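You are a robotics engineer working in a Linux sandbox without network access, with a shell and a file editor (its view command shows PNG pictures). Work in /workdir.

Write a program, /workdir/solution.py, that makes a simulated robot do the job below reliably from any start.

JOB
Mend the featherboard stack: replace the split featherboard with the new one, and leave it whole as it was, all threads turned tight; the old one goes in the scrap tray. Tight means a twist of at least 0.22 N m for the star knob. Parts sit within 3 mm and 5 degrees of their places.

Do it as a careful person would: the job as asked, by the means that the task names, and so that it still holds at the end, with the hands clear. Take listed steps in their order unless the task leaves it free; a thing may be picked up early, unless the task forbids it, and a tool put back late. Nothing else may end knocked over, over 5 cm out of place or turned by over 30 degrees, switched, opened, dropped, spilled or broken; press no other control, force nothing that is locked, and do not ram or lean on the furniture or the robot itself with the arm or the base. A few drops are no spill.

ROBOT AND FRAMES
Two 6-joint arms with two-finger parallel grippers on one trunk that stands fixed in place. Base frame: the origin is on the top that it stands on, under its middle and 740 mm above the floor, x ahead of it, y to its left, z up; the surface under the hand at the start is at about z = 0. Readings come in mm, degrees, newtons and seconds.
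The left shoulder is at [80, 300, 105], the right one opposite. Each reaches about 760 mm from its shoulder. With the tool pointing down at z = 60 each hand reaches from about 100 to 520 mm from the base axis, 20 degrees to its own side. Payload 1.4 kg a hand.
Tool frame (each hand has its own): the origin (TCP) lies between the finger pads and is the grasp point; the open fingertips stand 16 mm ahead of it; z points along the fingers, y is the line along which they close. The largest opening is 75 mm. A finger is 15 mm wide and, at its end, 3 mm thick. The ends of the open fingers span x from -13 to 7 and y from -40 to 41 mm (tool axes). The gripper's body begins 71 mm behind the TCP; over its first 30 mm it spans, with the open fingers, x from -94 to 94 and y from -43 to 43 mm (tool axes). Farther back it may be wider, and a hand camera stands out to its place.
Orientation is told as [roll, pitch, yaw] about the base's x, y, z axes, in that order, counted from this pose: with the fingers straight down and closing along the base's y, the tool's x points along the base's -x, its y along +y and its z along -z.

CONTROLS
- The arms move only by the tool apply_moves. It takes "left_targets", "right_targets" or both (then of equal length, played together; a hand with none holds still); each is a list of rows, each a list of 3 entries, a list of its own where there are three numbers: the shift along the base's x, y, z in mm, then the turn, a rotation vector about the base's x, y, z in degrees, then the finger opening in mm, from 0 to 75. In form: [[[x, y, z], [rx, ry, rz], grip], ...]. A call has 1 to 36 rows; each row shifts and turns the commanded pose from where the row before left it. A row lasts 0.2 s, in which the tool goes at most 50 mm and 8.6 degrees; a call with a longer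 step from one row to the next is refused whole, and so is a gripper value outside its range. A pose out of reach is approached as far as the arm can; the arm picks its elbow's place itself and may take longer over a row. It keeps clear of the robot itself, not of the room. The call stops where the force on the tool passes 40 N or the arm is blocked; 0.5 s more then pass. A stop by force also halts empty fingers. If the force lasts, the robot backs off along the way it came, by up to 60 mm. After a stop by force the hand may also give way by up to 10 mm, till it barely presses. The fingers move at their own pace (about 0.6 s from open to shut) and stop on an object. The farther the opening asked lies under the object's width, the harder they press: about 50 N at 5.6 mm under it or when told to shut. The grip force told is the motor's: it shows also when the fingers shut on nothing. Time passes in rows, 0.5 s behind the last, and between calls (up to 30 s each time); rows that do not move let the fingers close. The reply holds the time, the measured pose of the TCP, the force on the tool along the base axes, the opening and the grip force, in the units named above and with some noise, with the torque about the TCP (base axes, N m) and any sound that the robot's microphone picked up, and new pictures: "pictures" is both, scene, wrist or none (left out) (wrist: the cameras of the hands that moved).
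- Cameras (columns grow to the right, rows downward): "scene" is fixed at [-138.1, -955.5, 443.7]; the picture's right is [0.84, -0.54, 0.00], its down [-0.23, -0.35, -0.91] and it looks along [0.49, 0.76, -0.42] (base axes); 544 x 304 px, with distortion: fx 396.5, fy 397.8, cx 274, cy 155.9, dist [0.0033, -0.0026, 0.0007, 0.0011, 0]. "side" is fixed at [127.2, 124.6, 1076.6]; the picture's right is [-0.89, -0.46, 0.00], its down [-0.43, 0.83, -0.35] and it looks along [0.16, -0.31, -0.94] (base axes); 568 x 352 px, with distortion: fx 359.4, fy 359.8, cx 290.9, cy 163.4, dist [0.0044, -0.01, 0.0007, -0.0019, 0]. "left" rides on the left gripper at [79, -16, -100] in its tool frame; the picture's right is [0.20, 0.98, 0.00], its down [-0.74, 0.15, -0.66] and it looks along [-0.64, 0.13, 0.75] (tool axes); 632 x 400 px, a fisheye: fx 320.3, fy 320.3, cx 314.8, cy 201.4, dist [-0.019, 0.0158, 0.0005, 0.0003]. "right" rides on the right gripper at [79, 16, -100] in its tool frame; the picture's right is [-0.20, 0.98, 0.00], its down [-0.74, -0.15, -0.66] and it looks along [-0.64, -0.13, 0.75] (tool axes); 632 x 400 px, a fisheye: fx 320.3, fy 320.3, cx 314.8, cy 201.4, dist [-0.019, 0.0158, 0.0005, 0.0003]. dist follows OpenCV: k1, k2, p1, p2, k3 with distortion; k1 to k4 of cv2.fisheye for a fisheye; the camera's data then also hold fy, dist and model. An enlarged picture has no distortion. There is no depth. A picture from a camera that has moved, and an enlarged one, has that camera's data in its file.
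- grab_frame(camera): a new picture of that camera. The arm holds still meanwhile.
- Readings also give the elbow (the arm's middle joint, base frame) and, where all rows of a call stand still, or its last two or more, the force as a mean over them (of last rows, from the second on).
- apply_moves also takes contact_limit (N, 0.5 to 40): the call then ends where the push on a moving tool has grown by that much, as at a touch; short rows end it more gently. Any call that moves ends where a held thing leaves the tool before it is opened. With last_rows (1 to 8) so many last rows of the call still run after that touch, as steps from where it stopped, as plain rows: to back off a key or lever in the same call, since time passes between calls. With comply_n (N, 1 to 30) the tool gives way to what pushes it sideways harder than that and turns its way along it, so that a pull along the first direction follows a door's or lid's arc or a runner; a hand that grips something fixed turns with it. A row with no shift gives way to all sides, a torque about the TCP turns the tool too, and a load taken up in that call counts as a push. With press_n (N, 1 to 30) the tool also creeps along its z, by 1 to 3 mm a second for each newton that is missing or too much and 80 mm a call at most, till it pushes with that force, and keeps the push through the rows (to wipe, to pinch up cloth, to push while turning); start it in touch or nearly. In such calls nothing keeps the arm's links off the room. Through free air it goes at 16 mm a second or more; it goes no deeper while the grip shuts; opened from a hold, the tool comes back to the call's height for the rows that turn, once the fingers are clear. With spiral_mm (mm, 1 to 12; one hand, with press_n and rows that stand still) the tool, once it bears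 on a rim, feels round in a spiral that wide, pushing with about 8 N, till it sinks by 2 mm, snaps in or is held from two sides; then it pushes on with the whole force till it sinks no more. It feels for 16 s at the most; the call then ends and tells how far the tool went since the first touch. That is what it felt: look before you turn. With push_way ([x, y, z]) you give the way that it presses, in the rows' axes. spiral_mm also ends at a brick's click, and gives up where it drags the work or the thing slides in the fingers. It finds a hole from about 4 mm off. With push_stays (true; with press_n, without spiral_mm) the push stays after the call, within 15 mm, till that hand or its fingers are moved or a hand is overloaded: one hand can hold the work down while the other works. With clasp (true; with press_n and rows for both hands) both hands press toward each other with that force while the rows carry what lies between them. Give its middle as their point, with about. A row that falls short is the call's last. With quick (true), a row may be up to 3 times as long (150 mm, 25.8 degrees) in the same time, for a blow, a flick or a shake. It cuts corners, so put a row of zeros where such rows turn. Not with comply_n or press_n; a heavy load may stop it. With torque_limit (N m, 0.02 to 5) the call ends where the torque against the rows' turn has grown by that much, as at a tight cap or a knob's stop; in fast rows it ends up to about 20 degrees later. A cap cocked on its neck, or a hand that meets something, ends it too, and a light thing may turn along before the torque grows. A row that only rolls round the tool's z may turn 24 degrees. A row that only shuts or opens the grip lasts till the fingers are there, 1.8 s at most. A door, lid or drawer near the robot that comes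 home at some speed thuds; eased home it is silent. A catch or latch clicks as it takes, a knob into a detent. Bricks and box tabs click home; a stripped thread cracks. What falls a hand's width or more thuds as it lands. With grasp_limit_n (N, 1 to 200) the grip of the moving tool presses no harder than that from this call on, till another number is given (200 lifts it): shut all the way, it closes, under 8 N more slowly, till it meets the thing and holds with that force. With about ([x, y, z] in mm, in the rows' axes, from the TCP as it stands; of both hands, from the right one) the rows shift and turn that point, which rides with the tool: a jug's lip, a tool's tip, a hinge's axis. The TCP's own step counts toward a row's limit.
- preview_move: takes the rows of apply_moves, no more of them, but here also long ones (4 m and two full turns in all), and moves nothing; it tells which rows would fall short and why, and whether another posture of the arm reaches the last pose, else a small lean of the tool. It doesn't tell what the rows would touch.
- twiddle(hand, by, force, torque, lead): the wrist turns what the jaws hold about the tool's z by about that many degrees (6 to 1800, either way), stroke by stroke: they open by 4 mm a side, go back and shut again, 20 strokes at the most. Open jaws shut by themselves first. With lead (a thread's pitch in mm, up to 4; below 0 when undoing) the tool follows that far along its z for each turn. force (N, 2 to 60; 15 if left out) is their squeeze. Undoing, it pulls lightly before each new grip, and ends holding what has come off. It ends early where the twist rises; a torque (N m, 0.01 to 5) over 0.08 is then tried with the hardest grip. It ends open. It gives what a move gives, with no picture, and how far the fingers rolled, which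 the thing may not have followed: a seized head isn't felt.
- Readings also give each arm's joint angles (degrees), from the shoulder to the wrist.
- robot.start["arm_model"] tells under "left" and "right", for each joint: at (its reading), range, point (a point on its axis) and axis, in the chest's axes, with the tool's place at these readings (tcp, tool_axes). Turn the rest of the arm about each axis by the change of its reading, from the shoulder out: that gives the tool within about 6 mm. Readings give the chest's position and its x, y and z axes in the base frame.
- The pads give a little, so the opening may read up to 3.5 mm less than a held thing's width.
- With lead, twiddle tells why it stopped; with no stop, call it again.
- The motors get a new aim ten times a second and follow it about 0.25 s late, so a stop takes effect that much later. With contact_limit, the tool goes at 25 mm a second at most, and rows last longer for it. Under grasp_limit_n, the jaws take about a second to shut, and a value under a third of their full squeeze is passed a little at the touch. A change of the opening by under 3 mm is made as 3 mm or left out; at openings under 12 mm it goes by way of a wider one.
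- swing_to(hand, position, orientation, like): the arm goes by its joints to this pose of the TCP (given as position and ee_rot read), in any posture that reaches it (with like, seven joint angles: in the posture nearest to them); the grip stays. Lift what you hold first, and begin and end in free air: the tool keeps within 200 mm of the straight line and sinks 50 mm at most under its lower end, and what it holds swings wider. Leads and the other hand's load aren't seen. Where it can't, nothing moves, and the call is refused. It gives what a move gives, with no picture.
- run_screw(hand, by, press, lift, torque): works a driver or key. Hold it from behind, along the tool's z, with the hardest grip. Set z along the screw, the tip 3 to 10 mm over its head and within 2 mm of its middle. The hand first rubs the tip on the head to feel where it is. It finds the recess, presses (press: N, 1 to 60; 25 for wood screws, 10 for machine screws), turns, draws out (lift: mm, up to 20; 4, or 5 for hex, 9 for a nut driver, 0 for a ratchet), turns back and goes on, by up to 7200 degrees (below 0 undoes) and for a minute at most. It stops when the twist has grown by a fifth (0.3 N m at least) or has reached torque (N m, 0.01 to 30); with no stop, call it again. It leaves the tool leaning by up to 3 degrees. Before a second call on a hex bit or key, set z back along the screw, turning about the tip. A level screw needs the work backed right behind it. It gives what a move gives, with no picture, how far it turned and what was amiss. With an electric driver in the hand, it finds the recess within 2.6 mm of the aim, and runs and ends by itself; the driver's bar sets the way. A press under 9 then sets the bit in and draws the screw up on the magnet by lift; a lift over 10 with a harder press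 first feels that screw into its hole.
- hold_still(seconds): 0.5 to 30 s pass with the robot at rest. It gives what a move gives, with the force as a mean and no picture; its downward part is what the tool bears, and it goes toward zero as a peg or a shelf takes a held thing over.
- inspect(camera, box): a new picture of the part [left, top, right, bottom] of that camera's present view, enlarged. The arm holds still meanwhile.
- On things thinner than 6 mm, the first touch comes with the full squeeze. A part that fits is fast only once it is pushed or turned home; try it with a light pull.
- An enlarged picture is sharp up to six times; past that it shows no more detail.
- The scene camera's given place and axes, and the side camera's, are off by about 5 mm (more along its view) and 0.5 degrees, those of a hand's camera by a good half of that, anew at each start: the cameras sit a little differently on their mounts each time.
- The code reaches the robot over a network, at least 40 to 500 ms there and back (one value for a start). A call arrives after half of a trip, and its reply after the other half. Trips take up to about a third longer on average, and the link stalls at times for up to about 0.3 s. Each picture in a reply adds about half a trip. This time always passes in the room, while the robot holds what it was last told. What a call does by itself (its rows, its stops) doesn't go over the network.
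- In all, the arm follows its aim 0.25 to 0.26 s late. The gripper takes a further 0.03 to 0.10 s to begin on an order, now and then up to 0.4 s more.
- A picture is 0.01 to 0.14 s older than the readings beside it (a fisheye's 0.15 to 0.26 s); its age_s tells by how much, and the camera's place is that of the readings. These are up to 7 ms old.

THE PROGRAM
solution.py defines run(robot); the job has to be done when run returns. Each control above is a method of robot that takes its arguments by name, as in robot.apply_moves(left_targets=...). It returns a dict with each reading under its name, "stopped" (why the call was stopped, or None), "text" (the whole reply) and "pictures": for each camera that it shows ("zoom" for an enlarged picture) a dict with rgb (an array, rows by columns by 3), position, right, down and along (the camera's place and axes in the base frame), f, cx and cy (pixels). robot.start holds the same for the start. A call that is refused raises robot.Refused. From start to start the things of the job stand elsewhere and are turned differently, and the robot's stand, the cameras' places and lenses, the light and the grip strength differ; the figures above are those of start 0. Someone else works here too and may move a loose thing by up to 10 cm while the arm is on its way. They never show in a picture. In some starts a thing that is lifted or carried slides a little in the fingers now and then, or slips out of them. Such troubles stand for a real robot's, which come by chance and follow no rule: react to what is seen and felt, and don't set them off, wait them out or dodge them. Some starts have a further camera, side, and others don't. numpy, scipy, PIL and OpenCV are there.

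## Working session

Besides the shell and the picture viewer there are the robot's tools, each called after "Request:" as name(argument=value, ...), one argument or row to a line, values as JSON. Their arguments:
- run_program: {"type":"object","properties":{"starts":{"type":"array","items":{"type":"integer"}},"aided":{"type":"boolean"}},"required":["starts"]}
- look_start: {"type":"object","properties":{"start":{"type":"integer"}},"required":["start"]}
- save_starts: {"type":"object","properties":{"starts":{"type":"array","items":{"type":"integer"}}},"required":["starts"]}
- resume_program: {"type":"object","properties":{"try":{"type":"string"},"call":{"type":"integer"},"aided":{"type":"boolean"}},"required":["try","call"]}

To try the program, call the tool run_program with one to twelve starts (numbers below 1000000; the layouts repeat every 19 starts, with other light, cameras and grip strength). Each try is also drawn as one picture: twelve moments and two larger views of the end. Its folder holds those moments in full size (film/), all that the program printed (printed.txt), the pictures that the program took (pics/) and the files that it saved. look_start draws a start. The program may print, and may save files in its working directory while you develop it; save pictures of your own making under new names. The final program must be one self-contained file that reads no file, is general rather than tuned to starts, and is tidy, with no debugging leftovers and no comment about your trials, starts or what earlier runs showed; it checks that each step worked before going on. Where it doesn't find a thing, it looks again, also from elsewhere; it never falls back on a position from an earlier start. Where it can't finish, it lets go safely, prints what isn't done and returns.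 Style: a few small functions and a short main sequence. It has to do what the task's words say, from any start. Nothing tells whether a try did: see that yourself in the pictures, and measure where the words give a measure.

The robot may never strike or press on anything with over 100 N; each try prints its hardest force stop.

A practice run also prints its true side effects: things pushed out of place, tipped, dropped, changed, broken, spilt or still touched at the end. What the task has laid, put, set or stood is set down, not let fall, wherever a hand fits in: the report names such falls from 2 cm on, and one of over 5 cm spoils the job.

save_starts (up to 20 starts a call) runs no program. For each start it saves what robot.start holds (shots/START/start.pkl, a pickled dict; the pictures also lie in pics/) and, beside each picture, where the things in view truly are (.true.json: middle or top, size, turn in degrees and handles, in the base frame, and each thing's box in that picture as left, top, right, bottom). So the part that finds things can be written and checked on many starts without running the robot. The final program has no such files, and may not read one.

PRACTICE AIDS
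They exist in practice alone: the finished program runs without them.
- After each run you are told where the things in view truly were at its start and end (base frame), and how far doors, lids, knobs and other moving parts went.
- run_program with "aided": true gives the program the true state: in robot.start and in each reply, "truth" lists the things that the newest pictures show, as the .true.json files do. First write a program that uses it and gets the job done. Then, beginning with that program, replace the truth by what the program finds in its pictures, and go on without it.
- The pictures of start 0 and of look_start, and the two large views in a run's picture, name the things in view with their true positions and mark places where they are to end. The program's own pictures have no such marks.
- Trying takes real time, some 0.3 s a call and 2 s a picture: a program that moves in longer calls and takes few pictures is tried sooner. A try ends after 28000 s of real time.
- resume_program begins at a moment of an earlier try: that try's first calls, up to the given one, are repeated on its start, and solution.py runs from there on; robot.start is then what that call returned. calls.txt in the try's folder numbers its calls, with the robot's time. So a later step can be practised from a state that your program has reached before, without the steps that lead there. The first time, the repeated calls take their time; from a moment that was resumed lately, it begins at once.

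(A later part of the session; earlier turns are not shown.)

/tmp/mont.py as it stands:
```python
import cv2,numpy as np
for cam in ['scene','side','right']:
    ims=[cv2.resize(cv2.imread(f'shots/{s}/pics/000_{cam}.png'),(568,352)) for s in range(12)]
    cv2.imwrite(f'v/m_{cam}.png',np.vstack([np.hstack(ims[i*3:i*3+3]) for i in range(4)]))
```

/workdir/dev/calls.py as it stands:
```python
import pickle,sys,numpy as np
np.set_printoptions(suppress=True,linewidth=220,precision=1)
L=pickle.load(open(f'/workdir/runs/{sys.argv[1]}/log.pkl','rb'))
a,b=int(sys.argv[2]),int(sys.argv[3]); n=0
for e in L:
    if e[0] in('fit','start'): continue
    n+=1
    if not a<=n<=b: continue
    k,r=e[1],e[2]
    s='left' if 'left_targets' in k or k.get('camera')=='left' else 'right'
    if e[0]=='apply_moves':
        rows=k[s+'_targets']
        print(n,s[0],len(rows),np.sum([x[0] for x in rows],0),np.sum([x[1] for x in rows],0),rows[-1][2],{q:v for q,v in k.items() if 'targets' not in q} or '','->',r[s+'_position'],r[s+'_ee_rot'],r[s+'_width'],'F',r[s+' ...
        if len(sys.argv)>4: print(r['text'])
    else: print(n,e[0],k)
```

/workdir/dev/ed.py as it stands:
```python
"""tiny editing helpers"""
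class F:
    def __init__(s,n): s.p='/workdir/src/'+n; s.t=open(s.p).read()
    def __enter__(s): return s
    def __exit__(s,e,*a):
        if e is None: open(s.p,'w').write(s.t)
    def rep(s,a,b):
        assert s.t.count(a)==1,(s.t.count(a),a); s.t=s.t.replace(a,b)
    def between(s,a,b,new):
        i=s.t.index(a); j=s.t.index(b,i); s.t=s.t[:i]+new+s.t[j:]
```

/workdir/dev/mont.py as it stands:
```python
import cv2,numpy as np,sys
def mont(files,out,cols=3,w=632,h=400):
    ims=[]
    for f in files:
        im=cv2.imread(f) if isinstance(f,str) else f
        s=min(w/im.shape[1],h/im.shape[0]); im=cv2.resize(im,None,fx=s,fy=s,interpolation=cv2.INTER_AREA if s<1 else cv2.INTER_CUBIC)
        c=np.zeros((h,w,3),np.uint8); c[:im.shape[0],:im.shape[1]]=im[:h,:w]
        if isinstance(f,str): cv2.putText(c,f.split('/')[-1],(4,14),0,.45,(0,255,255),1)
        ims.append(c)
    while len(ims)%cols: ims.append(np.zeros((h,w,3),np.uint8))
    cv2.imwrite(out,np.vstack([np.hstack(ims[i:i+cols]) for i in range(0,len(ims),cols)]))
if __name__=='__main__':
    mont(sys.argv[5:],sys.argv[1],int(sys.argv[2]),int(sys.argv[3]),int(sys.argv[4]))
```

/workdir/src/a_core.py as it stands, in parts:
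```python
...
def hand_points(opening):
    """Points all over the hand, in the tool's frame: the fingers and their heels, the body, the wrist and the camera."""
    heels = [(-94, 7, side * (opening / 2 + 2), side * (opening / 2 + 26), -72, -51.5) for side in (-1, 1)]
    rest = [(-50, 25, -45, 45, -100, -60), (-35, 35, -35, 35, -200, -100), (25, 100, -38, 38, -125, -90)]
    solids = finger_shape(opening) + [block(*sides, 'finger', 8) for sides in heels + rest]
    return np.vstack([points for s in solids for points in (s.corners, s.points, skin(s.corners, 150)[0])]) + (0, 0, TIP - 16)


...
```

```bash
cd /workdir && sed -n 392,428p src/a_core.py; cat src/z_dbg.py src/y_drop.py src/x14.py
```

```text
        usual = np.where(self.unsigned, 0.08, 0.04 + 0.25 * norm(self.contrast, axis=1))[:, None]
        return size ** 2 / (size ** 2 + usual ** 2), norm(after - before, axis=2)

    def offsets(self, reach):
        """The offset of the likeliest edge in the picture from each point, and its quality."""
        quality, step = self.profiles(reach + 1)
        offset = np.arange(-reach, reach + 1)
        quality = quality[:, 1:-1] * (step[:, 1:-1] >= step[:, :-2]) * (step[:, 1:-1] > step[:, 2:])
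        i, j = np.arange(len(step)), (quality * np.exp(-(offset / reach) ** 2)).argmax(1)
        a, b, c = step[i, j], step[i, j + 1], step[i, j + 2]
        return offset[j] + np.clip(0.5 * (a - c) / (a - 2 * b + c - 1e-6), -0.5, 0.5), quality[i, j]


def swarm(quality, start, slopes):
    """The step, in standard deviations, that lays the most points on edges; start and slopes are in pixels."""
    reach = quality.shape[1] // 2
    quality = quality - quality.mean(1, keepdims=True)
    rows, best = np.arange(len(quality)), np.zeros((1, slopes.shape[1]))
    for blur, spread in ((7, 1.2), (5, 0.4), (3, 0.15), (1, 0.06)):
        wide = maximum_filter1d(quality, blur, axis=1)
        wide[:, [0, -1]] = 0
        steps = best[RANDOM.integers(len(best), size=1500)] + RANDOM.normal(size=(1500, best.shape[1])) * spread
        steps = np.r_[best, steps]
        columns = np.clip(np.rint(start + steps @ slopes.T).astype(int) + reach, 0, 2 * reach)
        best = steps[np.argsort((steps ** 2).sum(1) - wide[rows, columns].sum(1))[:25]]
    return best[0]


def linearise(shot, things):
    """The things' edges in a shot, and how they shift with the arm's errors and with the things' poses."""
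    arm, camera = shot.arm, shot.arm.camera()
    edges = Edges(shot.view, camera, things, shot.screens)
    standing = np.array([thing.holder is None for thing in things])[edges.owner, None]
    by_arm = -edges.slopes(inv(camera), np.zeros(3)) @ arm.motions(camera[:3, 3]) * standing
    by_things = np.zeros((len(edges.P), len(things), 6))
    for k, thing in enumerate(things):
        mine = edges.owner == k


# ======== development hooks
import pickle, os, sys, traceback, time as _time
_N = [0]
_LOG = []
_OUT = open('dbg.txt', 'w')
_SPY = [None]
def _p(*a):
    print(*a, file=_OUT, flush=True)
def _draw(arm, view, things, screens):
    e = Edges(view, arm.camera(), things, screens)
    im = np.ascontiguousarray(view.image[..., ::-1]).astype(np.uint8)
    if len(e.P):
        r, v = e.offsets(3)
        for i, u in enumerate(e.pixel):
            c = (255, 128, 0) if e.crease[i] else (0, 255, 0) if v[i] > .35 and abs(r[i]) < 1.6 else (255, 0, 255) if v[i] > .35 else (0, 255, 255)
            cv2.circle(im, tuple(np.int32(u * 16)), 11, c, -1, cv2.LINE_AA, 4)
    return im
_SHORT = {'station': 'st', 'scrap tray': 'tray', 'split featherboard': 'old', 'new featherboard': 'new', 'red featherboard': 'red', 'clamp bar': 'bar', 'star knob': 'knob', 'spacer': 'sp'}
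def _v(x):
    return '(' + ' '.join(f'{a:.1f}' for a in x) + ')'
import warnings; warnings.filterwarnings('ignore', message='Gimbal')
def _six(T):
    return _v(np.r_[T[:3, 3], Rotation.from_matrix(T[:3, :3]).as_euler('xyz', degrees=True)])
def _state(bench, arm):
    return dict(error=arm.error.copy(), doubt=arm.doubt.copy(), mount=arm.mount.copy(), base=arm.base.copy(), joints=arm.joints.copy(), width=arm.width, side=arm.side,
                things=[(None if t.T is None else t.T.copy(), t.slack, t.holder and t.holder.side) for t in bench.things])
_look = Bench.look
def _blook(self, arm, box=CLOSE_UP, subject=None):
    before = arm.pose(); things = self.standing() + self.held(arm); Ts = [t.T for t in things]; pre = _state(self, arm)
    shot = _look(self, arm, box, subject); view = shot.view
    _N[0] += 1
    _p(f'  look {_N[0]} c{_SPY[0].n}', arm.side[0], _v(np.r_[arm.pose()[:3, 3], hand_angles(arm.pose())]), 'moved', _v(gap(arm.pose(), before)[:3]),
       ' '.join(f'[{"*" if t.holder else ""}{_SHORT[t.name]} {t.match:.2f}/{t.edges}' + (' ' + _v(gap(t.T, T)[[0, 1, 2, 5]]) if np.abs(gap(t.T, T)).max() > 1 else '') + ']' for t, T in zip(things, Ts) if t.edges >= 15))
    cv2.imwrite(f'look{_N[0]:03d}.jpg', _draw(arm, view, things, [arm.hand()]), [cv2.IMWRITE_JPEG_QUALITY, 85])
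    _LOG.append(('fit', dict(n=_N[0], pic=view.call, pre=pre, post=_state(self, arm))))
    return shot
Bench.look = _blook
_identify = identify
def identify(bench, shots, thing, poses):
    before = thing.T
    r = _identify(bench, shots, thing, poses)
    _p('  identify', thing.name, f'{len(shots)}x{len(poses)}', r, f'{thing.match:.2f}/{thing.edges}', _six(thing.place()) if thing.T is not None else None, f'tilt {tilt_of(thing.place()):.0f}' if r else '', 'PROPPED' * (thing.slack is ABOUT_LEVEL), '' if r else 'TRUE ' + _truth(thing))
    if r: cv2.imwrite(f'look{_N[0]:03d}i.jpg', _draw(shots[-1].arm, shots[-1].view, [thing], shots[-1].screens), [cv2.IMWRITE_JPEG_QUALITY, 85])
    return r
def _trace(name):
    f = globals().get(name)
    if f is None: return
    def g(*a, **k):
        parts = [x for x in a if isinstance(x, Thing)]
        _p(f'> {name}', *[t.name + ' ' + (_six(t.place()) if t.T is not None else '') for t in parts], f'c{_SPY[0].n} t{_SPY[0].t}')
        try:
            r = f(*a, **k)
        except Trouble as e:
            _p(f'! {name}: {e}'); raise
        if name in ('slip_over', 'locate', 'find', 'set_down', 'regrasp'): _p(f'< {name}', *[_six(t.place()) + ' mid ' + _v(t.centre()) + f' tilt {tilt_of(t.place()):.0f} TRUE ' + _truth(t) for t in parts if t.T is not None], f'c{_SPY[0].n}')
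        return r
    globals()[name] = g
for _n in 'survey find locate pick park scrap stack slip_over unscrew screw_on retighten on_studs recover call_helper set_down regrasp drag hand_over take_apart clear_hands'.split(): _trace(_n)
_tighten = tighten
def tighten(arm, knob):
    r = _tighten(arm, knob)
    if r or arm.twist > .15: _p('  tighten', r, arm.twist, f'z {knob.T[2, 3]:.1f}', f'c{_SPY[0].n}')
    return r
_vinit = View.__init__
def _vi(self, picture):
    _vinit(self, picture); self.call = picture.get('call')
View.__init__ = _vi
class _Spy:
    def __init__(self, robot):
        self._r = robot; self.start = robot.start; self.Refused = robot.Refused; self.n = 0; self.t = 0; self.truth = {}
    def __getattr__(self, name):
        def call(**kw):
            r = getattr(self._r, name)(**kw); self.n += 1; self.t = r.get('time', self.t)
            for p in r.get('pictures', {}).values(): p['call'] = self.n
            _LOG.append((name, kw, r))
            if r.get('stopped') and 'torque grew' not in r['stopped']: _p(f'  call {self.n} {name} STOPPED:', r['stopped'])
            for line in r.get('text', '').split('\n'):
                if 'sound' in line or 'hear' in line or 'short' in line: _p(f'  call {self.n}', line)
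            return r
        return call
_run = run
def run(robot):
    np.set_printoptions(suppress=True, linewidth=220)
    _LOG.append(('start', {}, robot.start)); pickle.dump(robot.start, open('start.pkl', 'wb'))
    _SPY[0] = _Spy(robot)
    try:
        _run(_SPY[0])
    except Trouble as e:
        print('TROUBLE', e); _p(traceback.format_exc())
    finally:
        pickle.dump(_LOG, open('log.pkl', 'wb'))
_SLACKS = ['FIXED', 'SEATED', 'THREADED', 'LYING', 'ASKEW', 'ABOUT_LEVEL']
def checkpoint(bench, tag):
    spy = _SPY[0]
    state = dict(arms={a.side: {k: v for k, v in a.__dict__.items() if k not in ('robot', 'reply', 'lens')} for a in (bench.worker, bench.helper)}, homes=[p.home for p in bench.parts],
                 things=[(t.T, next((n for n in _SLACKS if globals()[n] is t.slack), t.slack), t.holder and t.holder.side) for t in bench.things])
    pickle.dump(state, open(f'state{spy.n}.pkl', 'wb')); _p('CHECKPOINT', tag, spy.n)
def restore(robot, run, n):
    state = pickle.load(open(f'/workdir/runs/{run}/state{n}.pkl', 'rb'))
    first = pickle.load(open(f'/workdir/runs/{run}/start.pkl', 'rb'))
    now = robot.start; robot.start = first
    pickle.dump(first, open('start.pkl', 'wb'))
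    bench = Bench(robot); arms = {a.side: a for a in (bench.worker, bench.helper)}
    for a in arms.values(): a.__dict__.update(state['arms'][a.side])
    for t, (T, slack, side) in zip(bench.things, state['things']): t.T, t.slack, t.holder = T, globals()[slack] if isinstance(slack, str) else slack, side and arms[side]
    for p, h in zip(bench.parts, state['homes']): p.home = h
    return bench
_NAMES = {'spacer': 'spacer block'}
def _truth(thing):
    """the true pose of the nearest thing of that name in the newest picture, in the station's frame"""
    out = []
    for e in _LOG[::-1]:
        if len(e) == 3 and e[2].get('truth'):
            y0 = next((t['centre'][1] for t in _LOG[0][2].get('truth', []) if t['name'] == 'spacer block' and 'centre' in t), 0)
            out = [f"({t['centre'][0] - 350:.0f} {t['centre'][1] - y0:.0f} {t['centre'][2]:.0f} yaw {wrap(t.get('yaw', 0) + 90):.0f} tilt {t.get('tilt', 0)})" for t in e[2]['truth'] if t['name'] == _NAMES.get(thing.name, thing.name) and 'centre' in t]
            break
    return ' '.join(out)

_CAP = [5]
class _Abort(Exception): pass
_TROUBLES = [0]
_print = print
def print(*a, **k):
    if 'file' not in k and str(a[0]).startswith('Trying again'):
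        _TROUBLES[0] += 1
        if _TROUBLES[0] > _CAP[0]: raise _Abort()
        return
    _print(*a, **k)
_move0 = move
def move(bench, part, deliver, done):
    _TROUBLES[0] = 0
    _move0(bench, part, deliver, done)
_run1 = run
def run(robot):
    try: _run1(robot)
    except _Abort: print('ABORTED'); _p('ABORTED')


# ======== forced drops (practice only)
_DROP = dict(bench=None, budget=None, count={}, rng=None, P=0.6, MAX=2, SEED=0, ONLY=None, RANGE=(25, 250))
_binit = Bench.__init__
def _bi(self, robot):
    _binit(self, robot); _DROP['bench'] = self
    _DROP['rng'] = np.random.default_rng([_DROP['SEED'], int(abs(sum(robot.start['right_position']) * 1000 + sum(robot.start['left_position']) * 10))])
Bench.__init__ = _bi
_hold = hold
def hold(arm, part, grasps):
    _hold(arm, part, grasps)
    rng = _DROP['rng']; key = _DROP.get('move')
    _DROP['budget'] = None
    if rng.random() < _DROP['P'] and _DROP['count'].get(key, 0) < _DROP['MAX'] and (_DROP['ONLY'] is None or part.name in _DROP['ONLY']):
        _DROP['budget'] = rng.uniform(*_DROP['RANGE'])
_move = move
def move(bench, part, deliver, done):
    _DROP['move'] = _DROP.get('move', 0) + 1
    _move(bench, part, deliver, done)
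_getattr = _Spy.__getattr__
def _ga(self, name):
    call = _getattr(self, name)
    if name != 'apply_moves': return call
    def moves(**kw):
        side = 'right' if 'right_targets' in kw else 'left'
        bench = _DROP['bench']; arm = bench.worker if side == 'right' else bench.helper
        rows = kw[side + '_targets']
        if _DROP['budget'] is None or not bench.held(arm) or not holds(arm):
            return call(**kw)
        way = np.cumsum([norm(r[0]) for r in rows])
        if way[-1] < _DROP['budget']:
            _DROP['budget'] -= way[-1]
            return call(**kw)
        k = min(int(np.argmax(way >= _DROP['budget'])), 32)
        _DROP['budget'] = None; _DROP['count'][_DROP.get('move')] = _DROP['count'].get(_DROP.get('move'), 0) + 1
        w = float(min(arm.width + 9, 75)); still = [[0, 0, 0], [0, 0, 0]]
        call(**{side + '_targets': rows[:k] + [[r[0], r[1], w] for r in rows[k:k + 2]] + [still + [w]] * 2})
        r = dict(call(**{side + '_targets': [still + [0.0]]}))
        _p('  FORCED DROP', bench.held(arm)[0].name, f'c{self.n}', 'width', r[side + '_width'])
        r['stopped'] = 'forced drop'
        return r
    return moves
_Spy.__getattr__ = _ga


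def mend(bench):
    survey(bench)
    arm, part = bench.worker, bench.new
    usual = part.usual
    for k in range(2):
        part.stages = part.stages[::-1]
        part.usual = usual if k else part.straight(UPRIGHT, 11.7)
        take(bench, part)
        park(bench, arm, part, part.place())
        _p('END', _truth(part)); print('END', _truth(part))
def mend(bench):
    survey(bench)
    arm, part = bench.worker, bench.new
    usual = part.usual
    for k in range(2):
        part.stages = part.stages[::-1]
        part.usual = usual if k else part.straight(UPRIGHT, 11.7)
        move(bench, part, lambda b, a, p: park(b, a, p, p.place()), lambda b, p: p.holder is None and bool(usual_at(p, p.T)))
        _p('END', _truth(part)); print('END', _truth(part))
def clear_hands(bench): pass
```

```bash
cd /workdir && python3 - <<'E'
import sys; sys.path.insert(0,'dev')
from ed import F
with F('a_core.py') as f:
    f.rep("rest = [(-50, 25, -45, 45, -100, -60), (-35","rest = [(-94, 25, -45, 45, -100, -58), (-35")
E
grep -n "rest = \[" src/a_core.py; cat dev/p1.py | head -40; ./mk.sh a_core.py b_find.py c_job.py z_dbg.py
```

```text
219:    rest = [(-94, 25, -45, 45, -100, -58), (-35, 35, -35, 35, -200, -100), (25, 100, -38, 38, -125, -90)]
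"""offline planning test on the true layouts"""
import sys,time,json,glob; sys.path.insert(0,'/workdir/dev')
from rp import *
from mont import mont
m=load()
np.set_printoptions(suppress=True,precision=0)
def setup(s):
    start=pickle.load(open(f'/workdir/shots/{s}/start.pkl','rb'))
    d=json.load(open(f'/workdir/shots/{s}/pics/000_scene.true.json')); d={t['name']:t for t in (d if isinstance(d,list) else d['things'])}
    b=m.Bench(Fake(start)); y0=d['clamp bar']['centre'][1]
    b.worker.base=b.helper.base=m.pose((-350,-y0,0))
    n=d['new featherboard']; b.new.lay(b.worker.base@m.pose((*n['centre'][:2],0),n['yaw']+90)@m.pose((-9,0,0)),m.LYING)
    b.tray.lay(m.pose((-5,-290,0)),m.LYING)
    return b
def plan(b,extra=()):
    im=np.full((800,450,3),255,np.uint8)
    def px(p): return np.int32(np.c_[p[:,0]+320,400-p[:,1]])
    for t in b.standing():
        for c in m.bodies([t]): cv2.fillConvexPoly(im,cv2.convexHull(px(c)),m.COLOURS[t.colour][::-1])
    for t,T in extra:
        for s in t.solids: cv2.polylines(im,[cv2.convexHull(px(m.carry(T,s.corners)))],True,m.COLOURS[t.colour][::-1],2)
    cv2.circle(im,tuple(px(b.worker.foot()[None])[0]),40,(0,0,0),1)
    return im
if __name__=='__main__':
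    ims=[]
    for s in map(int,sys.argv[1:]):
        b=setup(s); t=time.time()
        ps=[b.spacer,b.red,b.bar]+b.knobs[::-1]
        m.plan_parking(b,ps); t1=time.time()
        g=m.best_grasp(b,b.worker,b.new,b.new.usual); t2=time.time()
        g2=None if g else m.best_grasp(b,b.worker,b.new,m.grasps_toward(b.new,b.new.stages[0]))
        print(s,b.new.T[:2,3],round(m.yaw_of(b.new.T)),'r',round(m.norm(b.new.T[:2,3]-b.worker.foot())),'usual' if g else ('tilt %.0f'%m.lean(b.new.T@g2.T) if g2 else None),[np.r_[p.home[:2,3],m.yaw_of(p.home)] for p in ps],f'{t1-t:.1f} {t2-t1:.1f} {time.time()-t2:.1f}')
        ims.append(plan(b,[(p,p.home) for p in ps]))
    mont(ims,'v/a.png',7,225,400)
```

```bash
cd /workdir && python3 dev/p1.py $(seq 0 18) 2>&1 | cut -c1-200
```

```text
0 [-23. 194.] 87 r 361 usual [array([-110.,  -30.,    0.]), array([-160.,  120.,   30.]), array([-110., -180.,    0.]), array([-130.,  220.,    0.]), array([  40., -130.,    0.])] 0.5 0.0 0.0
1 [-82. -13.] -171 r 211 usual [array([-70., 140.,   0.]), array([  0., 210.,  30.]), array([-140., -110.,   30.]), array([-140.,   70.,    0.]), array([  40., -130.,    0.])] 0.5 0.0 0.0
2 [-121.   53.] 153 r 228 usual [array([-120., -120.,    0.]), array([-20., 190.,   0.]), array([-90., 200.,   0.]), array([-140.,  150.,    0.]), array([  40., -130.,    0.])] 0.3 0.0 0.0
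3 [-165.   67.] -22 r 171 usual [array([-120., -120.,    0.]), array([  0., 140.,  90.]), array([-130.,  200.,   30.]), array([  0., 220.,   0.]), array([  40., -130.,    0.])] 0.3 0.0 0.0
4 [-29. 198.] -135 r 361 usual [array([-110.,  -20.,    0.]), array([-140., -170.,    0.]), array([-140.,  120.,   30.]), array([-110.,  170.,    0.]), array([  40., -130.,    0.])] 0.4 0.0 0.0
5 [-104.  213.] 33 r 323 usual [array([-130.,  -30.,    0.]), array([  0., 210.,  30.]), array([-160.,  110.,   30.]), array([ -90., -130.,  -30.]), array([  40., -130.,    0.])] 0.4 0.0 0.0
6 [-63. 175.] 64 r 357 usual [array([-130.,  -10.,    0.]), array([-150., -170.,  -30.]), array([-160.,  130.,   30.]), array([ 30., 130.,   0.]), array([  40., -130.,    0.])] 0.3 0.0 0.0
7 [-65. 207.] -99 r 342 usual [array([-130.,    0.,    0.]), array([-140., -150.,    0.]), array([-160.,  140.,   30.]), array([ 20., 130.,   0.]), array([  40., -130.,    0.])] 0.3 0.0 0.0
8 [-142.  271.] 17 r 309 usual [array([-130.,  -40.,    0.]), array([  0., 190.,  30.]), array([-110., -190.,    0.]), array([-140.,   70.,   30.]), array([  40., -130.,    0.])] 0.3 0.0 0.0
9 [-63. 185.] 174 r 327 usual [array([-120.,  -40.,    0.]), array([-140., -190.,    0.]), array([-150.,  100.,   30.]), array([  0., 130.,   0.]), array([  40., -130.,    0.])] 0.4 0.0 0.0
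10 [-141.  129.] -76 r 273 usual [array([-110., -130.,    0.]), array([-20., 190.,   0.]), array([-100.,  250.,    0.]), array([-140.,  -20.,    0.]), array([  40., -130.,    0.])] 0.4 0.0 0.0
11 [-23. 273.] -133 r 419 usual [array([-110.,    0.,    0.]), array([-140., -150.,    0.]), array([-130.,  140.,   30.]), array([ 40., 130.,   0.]), array([  40., -130.,    0.])] 0.4 0.0 0.0
12 [-89. 305.] -88 r 365 usual [array([-120.,  -60.,    0.]), array([-140., -210.,    0.]), array([-150.,   90.,    0.]), array([  0., 130.,   0.]), array([  40., -130.,    0.])] 0.4 0.0 0.0
13 [-137.  200.] -102 r 293 usual [array([-120., -100.,    0.]), array([  0., 190.,  30.]), array([-160.,   40., -150.]), array([-90., 250.,   0.]), array([  40., -130.,    0.])] 0.4 0.0 0.0
14 [-80. 219.] 170 r 342 usual [array([-130.,  -20.,    0.]), array([-140., -170.,    0.]), array([ 10., 180.,  30.]), array([-140.,   90.,    0.]), array([  40., -130.,    0.])] 0.4 0.0 0.0
15 [ 31. 280.] 175 r 498 tilt 15 [array([-110.,    0.,    0.]), array([-120.,  150.,    0.]), array([-110., -150.,    0.]), array([-100.,  250.,    0.]), array([  40., -130.,    0.])] 0.4 0.1 0.6
16 [-78. 192.] 42 r 322 usual [array([-130.,  -10.,    0.]), array([-140., -160.,    0.]), array([ 20., 200.,  30.]), array([-140.,  100.,    0.]), array([  40., -130.,    0.])] 0.4 0.0 0.0
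17 [-78. 298.] 78 r 408 usual [array([-130.,    0.,    0.]), array([-140., -150.,    0.]), array([-160.,  140.,   30.]), array([ 10., 130.,   0.]), array([  40., -130.,    0.])] 0.4 0.0 0.0
18 [-151.  101.] 124 r 205 usual [array([-120., -120.,    0.]), array([  0., 170.,  60.]), array([-160., -220.,   30.]), array([-110.,  190.,    0.]), array([  40., -130.,    0.])] 0.5 0.0 0.0
```

Request:
run_program(
  starts=[200,201,202,203,204,205,206,207],
  aided=true,
)

```text
start 200: the program ran to its end; ended at 994 s after 553 calls; force stops 0; side effects: none; picture: runs/033_start200/film.png
truly, at the start (base frame, mm): new featherboard middle [211.0, -80.0, 7.0], turned -166.0 degrees; spacer block middle [350.0, -200.0, 29.0], turned -90.0 degrees; red featherboard middle [359.0, -200.0, 45.0], turned -90.0 degrees; clamp bar middle [350.0, -200.0, 56.0], turned -90.0 degrees; star knob middle [350.0, -160.0, 73.0], turned -90.0 degrees; star knob middle [350.0, -240.0, 73.0], turned -90.0 degrees; split featherboard middle [359.0, -200.0, 13.0], turned -90.0 degrees; scrap tray top [345.0, -490.0, 4.0], turned -90.0 degrees; scrap tray middle [345.0, -490.0, 16.0], turned -90.0 degrees; leaflet middle [663.0, -190.0, 133.0], turned -81.0 degrees
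truly, at the end (base frame, mm): new featherboard middle [360.0, -200.0, 13.0], turned -90.0 degrees; spacer block middle [350.0, -200.0, 29.0], turned -90.0 degrees; red featherboard middle [359.0, -199.0, 45.0], turned -90.0 degrees; clamp bar middle [350.0, -201.0, 56.0], turned -90.0 degrees; star knob middle [350.0, -160.0, 73.0], turned 78.0 degrees; star knob middle [350.0, -240.0, 73.0], turned -116.0 degrees; split featherboard middle [344.0, -490.0, 11.0], turned -90.0 degrees; scrap tray top [345.0, -490.0, 4.0], turned -90.0 degrees; scrap tray middle [345.0, -490.0, 16.0], turned -90.0 degrees; leaflet middle [663.0, -190.0, 133.0], turned -81.0 degrees
The stack is mended and the split featherboard is in the scrap tray.

start 201: the program ran to its end; ended at 1028 s after 560 calls; force stops 0; side effects: none; picture: runs/033_start201/film.png
truly, at the start (base frame, mm): new featherboard middle [321.0, 16.0, 7.0], turned 137.0 degrees; spacer block middle [350.0, -250.0, 29.0], turned -90.0 degrees; red featherboard middle [359.0, -250.0, 45.0], turned -90.0 degrees; clamp bar middle [350.0, -250.0, 56.0], turned -90.0 degrees; star knob middle [350.0, -210.0, 73.0], turned -90.0 degrees; star knob middle [350.0, -290.0, 73.0], turned -90.0 degrees; split featherboard middle [359.0, -250.0, 13.0], turned -90.0 degrees; scrap tray top [345.0, -540.0, 4.0], turned -90.0 degrees; leaflet middle [656.0, -239.0, 133.0], turned -92.0 degrees; scrap tray middle [345.0, -540.0, 16.0], turned -90.0 degrees
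truly, at the end (base frame, mm): new featherboard middle [359.0, -249.0, 13.0], turned -90.0 degrees; spacer block middle [350.0, -250.0, 29.0], turned -90.0 degrees; red featherboard middle [360.0, -250.0, 45.0], turned -90.0 degrees; clamp bar middle [350.0, -251.0, 56.0], turned -90.0 degrees; star knob middle [350.0, -210.0, 73.0], turned 70.0 degrees; star knob middle [350.0, -290.0, 73.0], turned -126.0 degrees; split featherboard middle [344.0, -539.0, 11.0], turned -90.0 degrees; scrap tray top [345.0, -540.0, 4.0], turned -90.0 degrees; scrap tray middle [345.0, -540.0, 16.0], turned -90.0 degrees; leaflet middle [656.0, -239.0, 133.0], turned -92.0 degrees
The stack is mended and the split featherboard is in the scrap tray.

start 202: the program ran to its end; ended at 1207 s after 569 calls; force stops 0; side effects: none; picture: runs/033_start202/film.png
truly, at the start (base frame, mm): new featherboard middle [261.0, -4.0, 7.0], turned -178.0 degrees; spacer block middle [350.0, -300.0, 29.0], turned -90.0 degrees; red featherboard middle [359.0, -300.0, 45.0], turned -90.0 degrees; clamp bar middle [350.0, -300.0, 56.0], turned -90.0 degrees; star knob middle [350.0, -260.0, 73.0], turned -90.0 degrees; star knob middle [350.0, -340.0, 73.0], turned -90.0 degrees; split featherboard middle [359.0, -300.0, 13.0], turned -90.0 degrees; scrap tray top [345.0, -590.0, 4.0], turned -90.0 degrees; leaflet middle [686.0, -339.0, 133.0], turned -89.0 degrees; scrap tray middle [345.0, -590.0, 16.0], turned -90.0 degrees
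truly, at the end (base frame, mm): new featherboard middle [359.0, -299.0, 13.0], turned -90.0 degrees; spacer block middle [351.0, -299.0, 29.0], turned -90.0 degrees; red featherboard middle [359.0, -300.0, 45.0], turned -90.0 degrees; clamp bar middle [350.0, -300.0, 56.0], turned -90.0 degrees; star knob middle [350.0, -260.0, 73.0], turned 62.0 degrees; star knob middle [350.0, -340.0, 73.0], turned -137.0 degrees; split featherboard middle [346.0, -592.0, 11.0], turned -90.0 degrees; scrap tray top [345.0, -590.0, 4.0], turned -90.0 degrees; scrap tray middle [345.0, -590.0, 16.0], turned -90.0 degrees; leaflet middle [686.0, -339.0, 133.0], turned -89.0 degrees
The stack is mended and the split featherboard is in the scrap tray.

start 203: the program ran to its end; ended at 1127 s after 547 calls; force stops 0; side effects: none; picture: runs/033_start203/film.png
truly, at the start (base frame, mm): new featherboard middle [211.0, -59.0, 7.0], turned 168.0 degrees; spacer block middle [350.0, -250.0, 29.0], turned -90.0 degrees; red featherboard middle [359.0, -250.0, 45.0], turned -90.0 degrees; clamp bar middle [350.0, -250.0, 56.0], turned -90.0 degrees; star knob middle [350.0, -210.0, 73.0], turned -90.0 degrees; star knob middle [350.0, -290.0, 73.0], turned -90.0 degrees; split featherboard middle [359.0, -250.0, 13.0], turned -90.0 degrees; scrap tray top [345.0, -540.0, 4.0], turned -90.0 degrees; scrap tray middle [345.0, -540.0, 16.0], turned -90.0 degrees; leaflet middle [693.0, -254.0, 133.0], turned -91.0 degrees
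truly, at the end (base frame, mm): new featherboard middle [359.0, -250.0, 13.0], turned -90.0 degrees; spacer block middle [350.0, -250.0, 29.0], turned -89.0 degrees; red featherboard middle [359.0, -250.0, 45.0], turned -90.0 degrees; clamp bar middle [351.0, -250.0, 56.0], turned -90.0 degrees; star knob middle [350.0, -210.0, 73.0], turned 162.0 degrees; star knob middle [350.0, -290.0, 73.0], turned -127.0 degrees; split featherboard middle [345.0, -539.0, 11.0], turned -90.0 degrees; scrap tray top [345.0, -540.0, 4.0], turned -90.0 degrees; scrap tray middle [345.0, -540.0, 16.0], turned -90.0 degrees; leaflet middle [693.0, -254.0, 133.0], turned -91.0 degrees
The stack is mended and the split featherboard is in the scrap tray.

start 204: the program ran to its end; ended at 1107 s after 547 calls; force stops 0; side effects: none; picture: runs/033_start204/film.png
truly, at the start (base frame, mm): new featherboard middle [261.0, -29.0, 7.0], turned 80.0 degrees; spacer block middle [350.0, -250.0, 29.0], turned -90.0 degrees; red featherboard middle [359.0, -250.0, 45.0], turned -90.0 degrees; clamp bar middle [350.0, -250.0, 56.0], turned -90.0 degrees; star knob middle [350.0, -210.0, 73.0], turned -90.0 degrees; star knob middle [350.0, -290.0, 73.0], turned -90.0 degrees; split featherboard middle [359.0, -250.0, 13.0], turned -90.0 degrees; scrap tray top [345.0, -540.0, 4.0], turned -90.0 degrees; scrap tray middle [345.0, -540.0, 16.0], turned -90.0 degrees; leaflet middle [677.0, -248.0, 133.0], turned -97.0 degrees
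truly, at the end (base frame, mm): new featherboard middle [359.0, -250.0, 13.0], turned -90.0 degrees; spacer block middle [351.0, -249.0, 29.0], turned -90.0 degrees; red featherboard middle [360.0, -250.0, 45.0], turned -90.0 degrees; clamp bar middle [350.0, -250.0, 56.0], turned -90.0 degrees; star knob middle [350.0, -210.0, 73.0], turned 69.0 degrees; star knob middle [350.0, -290.0, 73.0], turned -127.0 degrees; split featherboard middle [345.0, -540.0, 11.0], turned -90.0 degrees; scrap tray top [345.0, -540.0, 4.0], turned -90.0 degrees; scrap tray middle [345.0, -540.0, 16.0], turned -90.0 degrees; leaflet middle [677.0, -248.0, 133.0], turned -97.0 degrees
The stack is mended and the split featherboard is in the scrap tray.

start 205: the program ran to its end; ended at 749 s after 383 calls; force stops 0; side effects: none; picture: runs/033_start205/film.png
truly, at the start (base frame, mm): new featherboard middle [372.0, 81.0, 7.0], turned 85.0 degrees; spacer block middle [350.0, -200.0, 29.0], turned -90.0 degrees; red featherboard middle [359.0, -200.0, 45.0], turned -90.0 degrees; clamp bar middle [350.0, -200.0, 56.0], turned -90.0 degrees; star knob middle [350.0, -160.0, 73.0], turned -90.0 degrees; star knob middle [350.0, -240.0, 73.0], turned -90.0 degrees; split featherboard middle [359.0, -200.0, 13.0], turned -90.0 degrees; scrap tray top [345.0, -490.0, 4.0], turned -90.0 degrees; scrap tray middle [345.0, -490.0, 16.0], turned -90.0 degrees; leaflet middle [688.0, -183.0, 133.0], turned -87.0 degrees
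truly, at the end (base frame, mm): new featherboard middle [398.0, 127.0, 7.0], turned 84.0 degrees; spacer block middle [241.0, -199.0, 9.0], turned -90.0 degrees; red featherboard middle [240.0, -49.0, 7.0], turned -90.0 degrees; clamp bar middle [181.0, -198.0, 4.0], turned -90.0 degrees; star knob middle [251.0, -310.0, 13.0], turned 59.0 degrees; star knob middle [390.0, -331.0, 13.0], turned 90.0 degrees; split featherboard middle [345.0, -492.0, 11.0], turned 90.0 degrees; scrap tray top [345.0, -490.0, 4.0], turned -90.0 degrees; scrap tray middle [345.0, -490.0, 16.0], turned -90.0 degrees; leaflet middle [688.0, -183.0, 133.0], turned -87.0 degrees
ABORTED

start 206: the program ran to its end; ended at 1155 s after 552 calls; force stops 0; side effects: none; picture: runs/033_start206/film.png
truly, at the start (base frame, mm): new featherboard middle [279.0, -52.0, 7.0], turned -48.0 degrees; spacer block middle [350.0, -250.0, 29.0], turned -90.0 degrees; red featherboard middle [359.0, -250.0, 45.0], turned -90.0 degrees; clamp bar middle [350.0, -250.0, 56.0], turned -90.0 degrees; star knob middle [350.0, -210.0, 73.0], turned -90.0 degrees; star knob middle [350.0, -290.0, 73.0], turned -90.0 degrees; split featherboard middle [359.0, -250.0, 13.0], turned -90.0 degrees; scrap tray top [345.0, -540.0, 4.0], turned -90.0 degrees; scrap tray middle [345.0, -540.0, 16.0], turned -90.0 degrees; leaflet middle [680.0, -215.0, 133.0], turned -92.0 degrees
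truly, at the end (base frame, mm): new featherboard middle [359.0, -249.0, 13.0], turned -90.0 degrees; spacer block middle [351.0, -250.0, 29.0], turned -90.0 degrees; red featherboard middle [360.0, -250.0, 45.0], turned -90.0 degrees; clamp bar middle [350.0, -251.0, 56.0], turned -90.0 degrees; star knob middle [350.0, -210.0, 73.0], turned 70.0 degrees; star knob middle [350.0, -290.0, 73.0], turned -127.0 degrees; split featherboard middle [345.0, -540.0, 11.0], turned -89.0 degrees; scrap tray top [345.0, -540.0, 4.0], turned -90.0 degrees; scrap tray middle [345.0, -540.0, 16.0], turned -90.0 degrees; leaflet middle [680.0, -215.0, 133.0], turned -92.0 degrees
The stack is mended and the split featherboard is in the scrap tray.

start 207: the program ran to its end; ended at 1032 s after 548 calls; force stops 0; side effects: none; picture: runs/033_start207/film.png
truly, at the start (base frame, mm): new featherboard middle [274.0, 57.0, 7.0], turned -12.0 degrees; spacer block middle [350.0, -250.0, 29.0], turned -90.0 degrees; red featherboard middle [359.0, -250.0, 45.0], turned -90.0 degrees; clamp bar middle [350.0, -250.0, 56.0], turned -90.0 degrees; star knob middle [350.0, -210.0, 73.0], turned -90.0 degrees; star knob middle [350.0, -290.0, 73.0], turned -90.0 degrees; split featherboard middle [359.0, -250.0, 13.0], turned -90.0 degrees; scrap tray top [345.0, -540.0, 4.0], turned -90.0 degrees; leaflet middle [666.0, -265.0, 133.0], turned -98.0 degrees; scrap tray middle [345.0, -540.0, 16.0], turned -90.0 degrees
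truly, at the end (base frame, mm): new featherboard middle [359.0, -250.0, 13.0], turned -90.0 degrees; spacer block middle [350.0, -250.0, 29.0], turned -91.0 degrees; red featherboard middle [359.0, -250.0, 45.0], turned -90.0 degrees; clamp bar middle [350.0, -251.0, 56.0], turned -90.0 degrees; star knob middle [350.0, -210.0, 73.0], turned 69.0 degrees; star knob middle [350.0, -290.0, 73.0], turned -128.0 degrees; split featherboard middle [343.0, -545.0, 11.0], turned -90.0 degrees; scrap tray top [345.0, -540.0, 4.0], turned -90.0 degrees; scrap tray middle [345.0, -540.0, 16.0], turned -90.0 degrees; leaflet middle [666.0, -265.0, 133.0], turned -98.0 degrees
The stack is mended and the split featherboard is in the scrap tray.
```

```bash
cd /workdir && ls runs | tail -9 && grep -c "slipped\|FORCED" runs/033_*/dbg.txt; grep -n "^[>!<]\|identify\|STOPPED\|ABORT" runs/033_start205/dbg.txt | cut -c1-220 | tail -70
```

```text
032_start5
033_start200
033_start201
033_start202
033_start203
033_start204
033_start205
033_start206
033_start207
runs/033_start200/dbg.txt:0
runs/033_start201/dbg.txt:0
runs/033_start202/dbg.txt:0
runs/033_start203/dbg.txt:0
runs/033_start204/dbg.txt:0
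runs/033_start205/dbg.txt:0
runs/033_start206/dbg.txt:0
runs/033_start207/dbg.txt:0
162:! pick: something is in the way of the left arm
163:! regrasp: something is in the way of the left arm
164:! hand_over: something is in the way of the left arm
165:> recover new featherboard (57.4 328.9 0.0 0.0 0.0 174.3) c313 t583.2
166:> locate new featherboard  c317 t588.0
167:> find new featherboard  c318 t591.6
169:  identify new featherboard 1x15 True 1.03/210 (57.9 327.3 0.0 0.0 0.0 174.4) tilt 0  
170:  identify new featherboard 1x4 True 1.00/211 (57.6 327.1 0.0 0.0 0.0 173.9) tilt 0  
173:  identify new featherboard 2x14 True 1.03/414 (57.7 327.5 0.0 0.0 0.0 174.2) tilt 0  
174:  identify new featherboard 2x4 True 1.03/413 (57.6 327.4 0.0 0.0 0.0 174.0) tilt 0  
175:< find (57.6 327.4 0.0 0.0 0.0 174.0) mid (48.6 328.2 7.0) tilt 0 TRUE (48 327 7 yaw 174 tilt 0) c324
176:< locate (57.6 327.4 0.0 0.0 0.0 174.0) mid (48.6 328.2 7.0) tilt 0 TRUE (48 327 7 yaw 174 tilt 0) c324
177:> hand_over new featherboard (57.6 327.4 0.0 0.0 0.0 174.0) c324 t603.9
178:> call_helper c324 t603.9
180:  identify new featherboard 1x13 True 1.10/227 (57.1 327.6 0.0 0.0 -0.0 173.8) tilt 0  
181:  identify new featherboard 1x4 True 1.10/228 (57.2 327.5 0.0 0.0 0.0 174.1) tilt 0  
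184:  identify new featherboard 2x13 True 1.07/399 (57.4 327.4 0.0 0.0 -0.0 173.8) tilt 0  
185:  identify new featherboard 2x4 True 1.06/398 (57.5 327.4 0.0 0.0 0.0 174.0) tilt 0  
186:> regrasp new featherboard (57.5 327.4 0.0 0.0 0.0 174.0) c331 t623.0
187:> pick new featherboard (57.5 327.4 0.0 0.0 0.0 174.0) c331 t623.0
189:! pick: something is in the way of the left arm
190:! regrasp: something is in the way of the left arm
191:! hand_over: something is in the way of the left arm
192:> recover new featherboard (57.4 329.1 0.0 0.0 0.0 174.3) c334 t634.0
193:> locate new featherboard  c338 t638.8
194:> find new featherboard  c339 t642.4
196:  identify new featherboard 1x14 True 0.99/211 (57.7 328.0 0.0 0.0 0.0 174.6) tilt 0  
197:  identify new featherboard 1x4 True 0.98/210 (57.2 327.8 0.0 0.0 0.0 174.1) tilt 0  
200:  identify new featherboard 2x14 True 1.04/412 (57.2 327.9 0.0 0.0 0.0 174.4) tilt 0  
201:  identify new featherboard 2x4 True 1.04/412 (57.3 327.8 0.0 0.0 0.0 174.2) tilt 0  
202:< find (57.3 327.8 0.0 0.0 0.0 174.2) mid (48.3 328.6 7.0) tilt 0 TRUE (48 327 7 yaw 174 tilt 0) c345
203:< locate (57.3 327.8 0.0 0.0 0.0 174.2) mid (48.3 328.6 7.0) tilt 0 TRUE (48 327 7 yaw 174 tilt 0) c345
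204:> hand_over new featherboard (57.3 327.8 0.0 0.0 0.0 174.2) c345 t654.6
205:> call_helper c345 t654.6
207:  identify new featherboard 1x13 True 1.12/227 (57.4 327.9 0.0 0.0 -0.0 173.7) tilt 0  
208:  identify new featherboard 1x4 True 1.12/228 (57.2 327.8 0.0 0.0 0.0 174.1) tilt 0  
211:  identify new featherboard 2x14 True 1.05/400 (57.7 327.5 0.0 0.0 -0.0 173.8) tilt 0  
212:  identify new featherboard 2x4 True 1.05/397 (57.6 327.5 0.0 0.0 0.0 174.0) tilt 0  
213:> regrasp new featherboard (57.6 327.5 0.0 0.0 0.0 174.0) c352 t673.5
214:> pick new featherboard (57.6 327.5 0.0 0.0 0.0 174.0) c352 t673.5
216:! pick: something is in the way of the left arm
217:! regrasp: something is in the way of the left arm
218:! hand_over: something is in the way of the left arm
219:> recover new featherboard (57.4 329.0 0.0 0.0 0.0 174.2) c356 t685.4
220:> locate new featherboard  c360 t690.4
221:> find new featherboard  c361 t693.7
223:  identify new featherboard 1x14 True 1.00/210 (57.1 327.9 0.0 0.0 0.0 174.5) tilt 0  
224:  identify new featherboard 1x4 True 1.00/210 (57.1 327.9 0.0 0.0 0.0 174.1) tilt 0  
227:  identify new featherboard 2x14 True 1.03/413 (57.1 327.9 0.0 0.0 0.0 174.4) tilt 0  
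228:  identify new featherboard 2x4 True 1.03/411 (57.2 327.8 0.0 0.0 0.0 174.1) tilt 0  
229:< find (57.2 327.8 0.0 0.0 0.0 174.1) mid (48.3 328.6 7.0) tilt 0 TRUE (48 327 7 yaw 174 tilt 0) c367
230:> find split featherboard (3.6 -292.6 4.1 0.1 0.2 -178.7) c367 t705.6
232:  identify split featherboard 1x13 True 0.91/183 (4.1 -290.4 2.9 0.4 0.4 -179.8) tilt 1 PROPPED 
233:  identify split featherboard 1x4 True 0.90/183 (4.1 -290.4 2.9 0.3 0.4 -179.8) tilt 1 PROPPED 
236:  identify split featherboard 2x14 True 0.93/402 (4.7 -290.6 4.1 0.1 0.4 -179.8) tilt 0 PROPPED 
237:  identify split featherboard 2x4 True 0.92/402 (4.7 -290.6 4.1 0.1 0.4 -179.8) tilt 0 PROPPED 
238:< find (4.7 -290.6 4.1 0.1 0.4 -179.8) mid (-4.3 -290.8 11.1) tilt 0 TRUE (-5 -292 11 yaw -180 tilt 0) c373
239:< locate (57.2 327.8 0.0 0.0 0.0 174.1) mid (48.3 328.6 7.0) tilt 0 TRUE (48 327 7 yaw 174 tilt 0) c373
240:> hand_over new featherboard (57.2 327.8 0.0 0.0 0.0 174.1) c373 t723.8
241:> call_helper c373 t723.8
243:  identify new featherboard 1x13 True 1.13/227 (56.9 327.8 0.0 0.0 -0.0 173.8) tilt 0  
244:  identify new featherboard 1x4 True 1.12/228 (57.1 327.6 0.0 0.0 0.0 174.1) tilt 0  
247:  identify new featherboard 2x10 True 1.06/437 (58.2 327.6 0.0 0.0 -0.0 174.0) tilt 0  
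248:  identify new featherboard 2x4 True 1.06/439 (57.9 327.6 0.0 0.0 0.0 174.0) tilt 0  
249:> regrasp new featherboard (57.9 327.6 0.0 0.0 0.0 174.0) c380 t741.7
250:> pick new featherboard (57.9 327.6 0.0 0.0 0.0 174.0) c380 t741.7
252:! pick: something is in the way of the left arm
253:! regrasp: something is in the way of the left arm
254:! hand_over: something is in the way of the left arm
255:ABORTED
```

```bash
cd /workdir && grep -c "recover" runs/033_*/dbg.txt; sed -n 120,165p runs/033_start205/dbg.txt | cut -c1-200; python3 dev/calls.py 033_start205 331 334 | cut -c1-260
```

```text
runs/033_start200/dbg.txt:0
runs/033_start201/dbg.txt:1
runs/033_start202/dbg.txt:1
runs/033_start203/dbg.txt:0
runs/033_start204/dbg.txt:0
runs/033_start205/dbg.txt:5
runs/033_start206/dbg.txt:0
runs/033_start207/dbg.txt:0
  look 53 c283 l (42.1 302.6 100.2 79.0 0.0 0.4) moved (0.5 -0.0 0.7) [st 0.73/22]
  identify new featherboard 2x10 True 1.06/426 (58.2 327.0 0.0 0.0 -0.0 174.1) tilt 0  
  identify new featherboard 2x4 True 1.05/438 (58.0 327.0 0.0 0.0 0.0 173.9) tilt 0  
> regrasp new featherboard (58.0 327.0 0.0 0.0 0.0 173.9) c283 t508.3
> pick new featherboard (58.0 327.0 0.0 0.0 0.0 173.9) c283 t508.3
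  look 54 c285 l (51.3 361.7 70.5 84.0 0.5 0.2) moved (1.0 0.7 1.4) [st 0.30/23] [new 0.65/151]
! pick: something is in the way of the left arm
! regrasp: something is in the way of the left arm
! hand_over: something is in the way of the left arm
> recover new featherboard (57.3 327.5 0.0 0.0 0.0 174.0) c286 t515.5
> locate new featherboard  c290 t520.3
> find new featherboard  c291 t523.9
  look 55 c293 r (-77.2 153.7 143.7 -17.5 -0.1 0.4) moved (0.5 0.1 1.7) [st 0.90/449] [tray 0.81/122 (0.1 -2.0 0.0 0.8)] [old 0.51/63] [sp 0.95/175] [red 0.91/171 (-0.0 -1.6 0.0 -0.2)] [bar 0.83/186] 
  identify new featherboard 1x15 True 0.99/210 (57.5 328.2 0.0 0.0 0.0 174.8) tilt 0  
  identify new featherboard 1x4 True 0.99/211 (57.2 328.2 0.0 0.0 0.0 174.1) tilt 0  
  look 56 c295 r (-6.1 202.4 99.6 -17.5 -0.1 0.2) moved (-0.7 0.8 -1.4) [st 0.86/463] [tray 0.86/116] [old 0.32/37] [sp 0.90/181] [red 0.97/114] [bar 0.97/65] [knob 0.91/33] [knob 0.96/53 (-0.1 -1.3 0
  look 57 c297 r (-29.3 218.1 101.0 51.8 0.1 -0.1) moved (0.1 -0.7 -0.1) [st 0.91/464] [red 0.95/22 (-0.8 1.5 0.0 0.7)]
  identify new featherboard 2x14 True 1.04/413 (57.1 327.8 0.0 0.0 0.0 174.3) tilt 0  
  identify new featherboard 2x4 True 1.04/412 (57.2 327.7 0.0 0.0 0.0 174.1) tilt 0  
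< find (57.2 327.7 0.0 0.0 0.0 174.1) mid (48.3 328.5 7.0) tilt 0 TRUE (48 327 7 yaw 174 tilt 0) c297
> find split featherboard (3.1 -290.8 4.0 0.0 0.0 -179.8) c297 t536.0
  look 58 c299 r (12.2 -295.9 135.8 -139.5 0.1 -0.6) moved (-0.6 1.2 -2.4) [st 0.72/36] [tray 0.81/102 (4.1 -4.4 0.0 0.2)] [sp 0.98/90 (0.9 1.9 0.0 0.3)] [bar 0.70/82 (1.2 2.0 0.0 -0.4)] [knob 0.99/80
  identify split featherboard 1x13 True 0.90/183 (3.9 -290.0 2.4 0.2 0.2 -179.8) tilt 0 PROPPED 
  identify split featherboard 1x4 True 0.90/183 (4.0 -290.0 2.8 0.2 0.3 -179.8) tilt 0 PROPPED 
  look 59 c301 r (2.6 -290.2 99.6 -139.8 0.2 -0.4) moved (0.3 0.1 0.1) [st 0.65/26] [tray 0.75/95] [sp 1.00/33] [bar 0.75/60] [knob 0.96/80]
  look 60 c303 r (-21.7 -274.2 102.5 -70.5 -0.2 0.2) moved (0.9 -0.7 1.4) [st 1.00/52] [tray 0.95/75 (-0.7 1.1 0.0 0.3)]
  identify split featherboard 2x14 True 0.91/404 (4.6 -290.6 4.1 0.2 0.5 -179.9) tilt 1 PROPPED 
  identify split featherboard 2x4 True 0.91/406 (4.7 -290.6 4.1 0.3 0.7 -179.8) tilt 1 PROPPED 
< find (4.7 -290.6 4.1 0.3 0.7 -179.8) mid (-4.4 -290.7 11.0) tilt 1 TRUE (-5 -292 11 yaw -180 tilt 0) c303
< locate (57.2 327.7 0.0 0.0 0.0 174.1) mid (48.3 328.5 7.0) tilt 0 TRUE (48 327 7 yaw 174 tilt 0) c303
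> hand_over new featherboard (57.2 327.7 0.0 0.0 0.0 174.1) c303 t554.3
> call_helper c303 t554.3
  look 61 c306 l (-5.1 356.4 140.2 9.0 -0.1 -0.3) moved (-1.2 -0.2 -0.9) [st 0.94/201]
  identify new featherboard 1x13 True 1.14/225 (56.0 328.0 0.0 0.0 -0.0 173.8) tilt 0  
  identify new featherboard 1x4 True 1.12/227 (57.0 327.7 0.0 0.0 0.0 174.1) tilt 0  
  look 62 c308 l (27.6 342.5 100.3 9.0 -0.2 -0.3) moved (0.4 -0.1 -0.7) [st 0.91/142]
  look 63 c310 l (54.5 329.8 101.5 -60.3 -0.0 0.2) moved (-0.5 0.8 0.8) [st 0.72/58] [sp 0.99/70 (-1.5 -0.8 0.0 0.2)] [red 0.94/159]
  identify new featherboard 2x13 True 1.05/396 (57.0 327.9 0.0 0.0 -0.0 173.9) tilt 0  
  identify new featherboard 2x4 True 1.03/397 (57.3 327.8 0.0 0.0 0.0 174.1) tilt 0  
> regrasp new featherboard (57.3 327.8 0.0 0.0 0.0 174.1) c310 t572.7
> pick new featherboard (57.3 327.8 0.0 0.0 0.0 174.1) c310 t572.7
  look 64 c312 l (50.6 361.6 66.4 83.4 0.1 0.6) moved (0.7 -0.3 -0.8) [st 0.33/21] [new 0.69/154 (0.1 1.1 0.0 0.3)]
! pick: something is in the way of the left arm
! regrasp: something is in the way of the left arm
! hand_over: something is in the way of the left arm
> recover new featherboard (57.4 328.9 0.0 0.0 0.0 174.3) c313 t583.2
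331 grab_frame {'camera': 'left'}
332 l 24 [  0.4  35.  -37.1] [ -0.6   3.  144.9] 75.0  -> [401.3, 158.2, 64.9] [-0.3, 1.4, 84.4] 74.9 F [0.4, -0.2, 1.5] Tz -0.04 632.6 
333 inspect {'camera': 'left', 'box': [160, 0, 470, 310]}
334 l 3 [  1.3   2.4 -21.1] [ 0.2 -0.3  0.6] 75.0  -> [398.7, 158.4, 53.0] [-0.2, 1.6, 84.5] 74.5 F [-1.5, 0.7, 9.4] Tz 0.15 634.0 
```

```bash
cd /workdir && cat dev/mont.py; ls runs/033_start205/film | head -20; python3 - <<'E'
import sys; sys.path.insert(0,'dev')
import cv2
from mont import mont
ims=[cv2.imread(f'runs/033_start205/look{n:03d}.jpg') for n in (61,62,63,64)]
mont(ims,'v/a.png',2,640,440)
E
```

```text
import cv2,numpy as np,sys
def mont(files,out,cols=3,w=632,h=400):
    ims=[]
    for f in files:
        im=cv2.imread(f) if isinstance(f,str) else f
        s=min(w/im.shape[1],h/im.shape[0]); im=cv2.resize(im,None,fx=s,fy=s,interpolation=cv2.INTER_AREA if s<1 else cv2.INTER_CUBIC)
        c=np.zeros((h,w,3),np.uint8); c[:im.shape[0],:im.shape[1]]=im[:h,:w]
        if isinstance(f,str): cv2.putText(c,f.split('/')[-1],(4,14),0,.45,(0,255,255),1)
        ims.append(c)
    while len(ims)%cols: ims.append(np.zeros((h,w,3),np.uint8))
    cv2.imwrite(out,np.vstack([np.hstack(ims[i:i+cols]) for i in range(0,len(ims),cols)]))
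if __name__=='__main__':
    mont(sys.argv[5:],sys.argv[1],int(sys.argv[2]),int(sys.argv[3]),int(sys.argv[4]))
00_0s.png
01_23s.png
02_68s.png
03_90s.png
04_133s.png
05_172s.png
06_243s.png
07_306s.png
08_425s.png
09_524s.png
10_686s.png
11_749s.png
```

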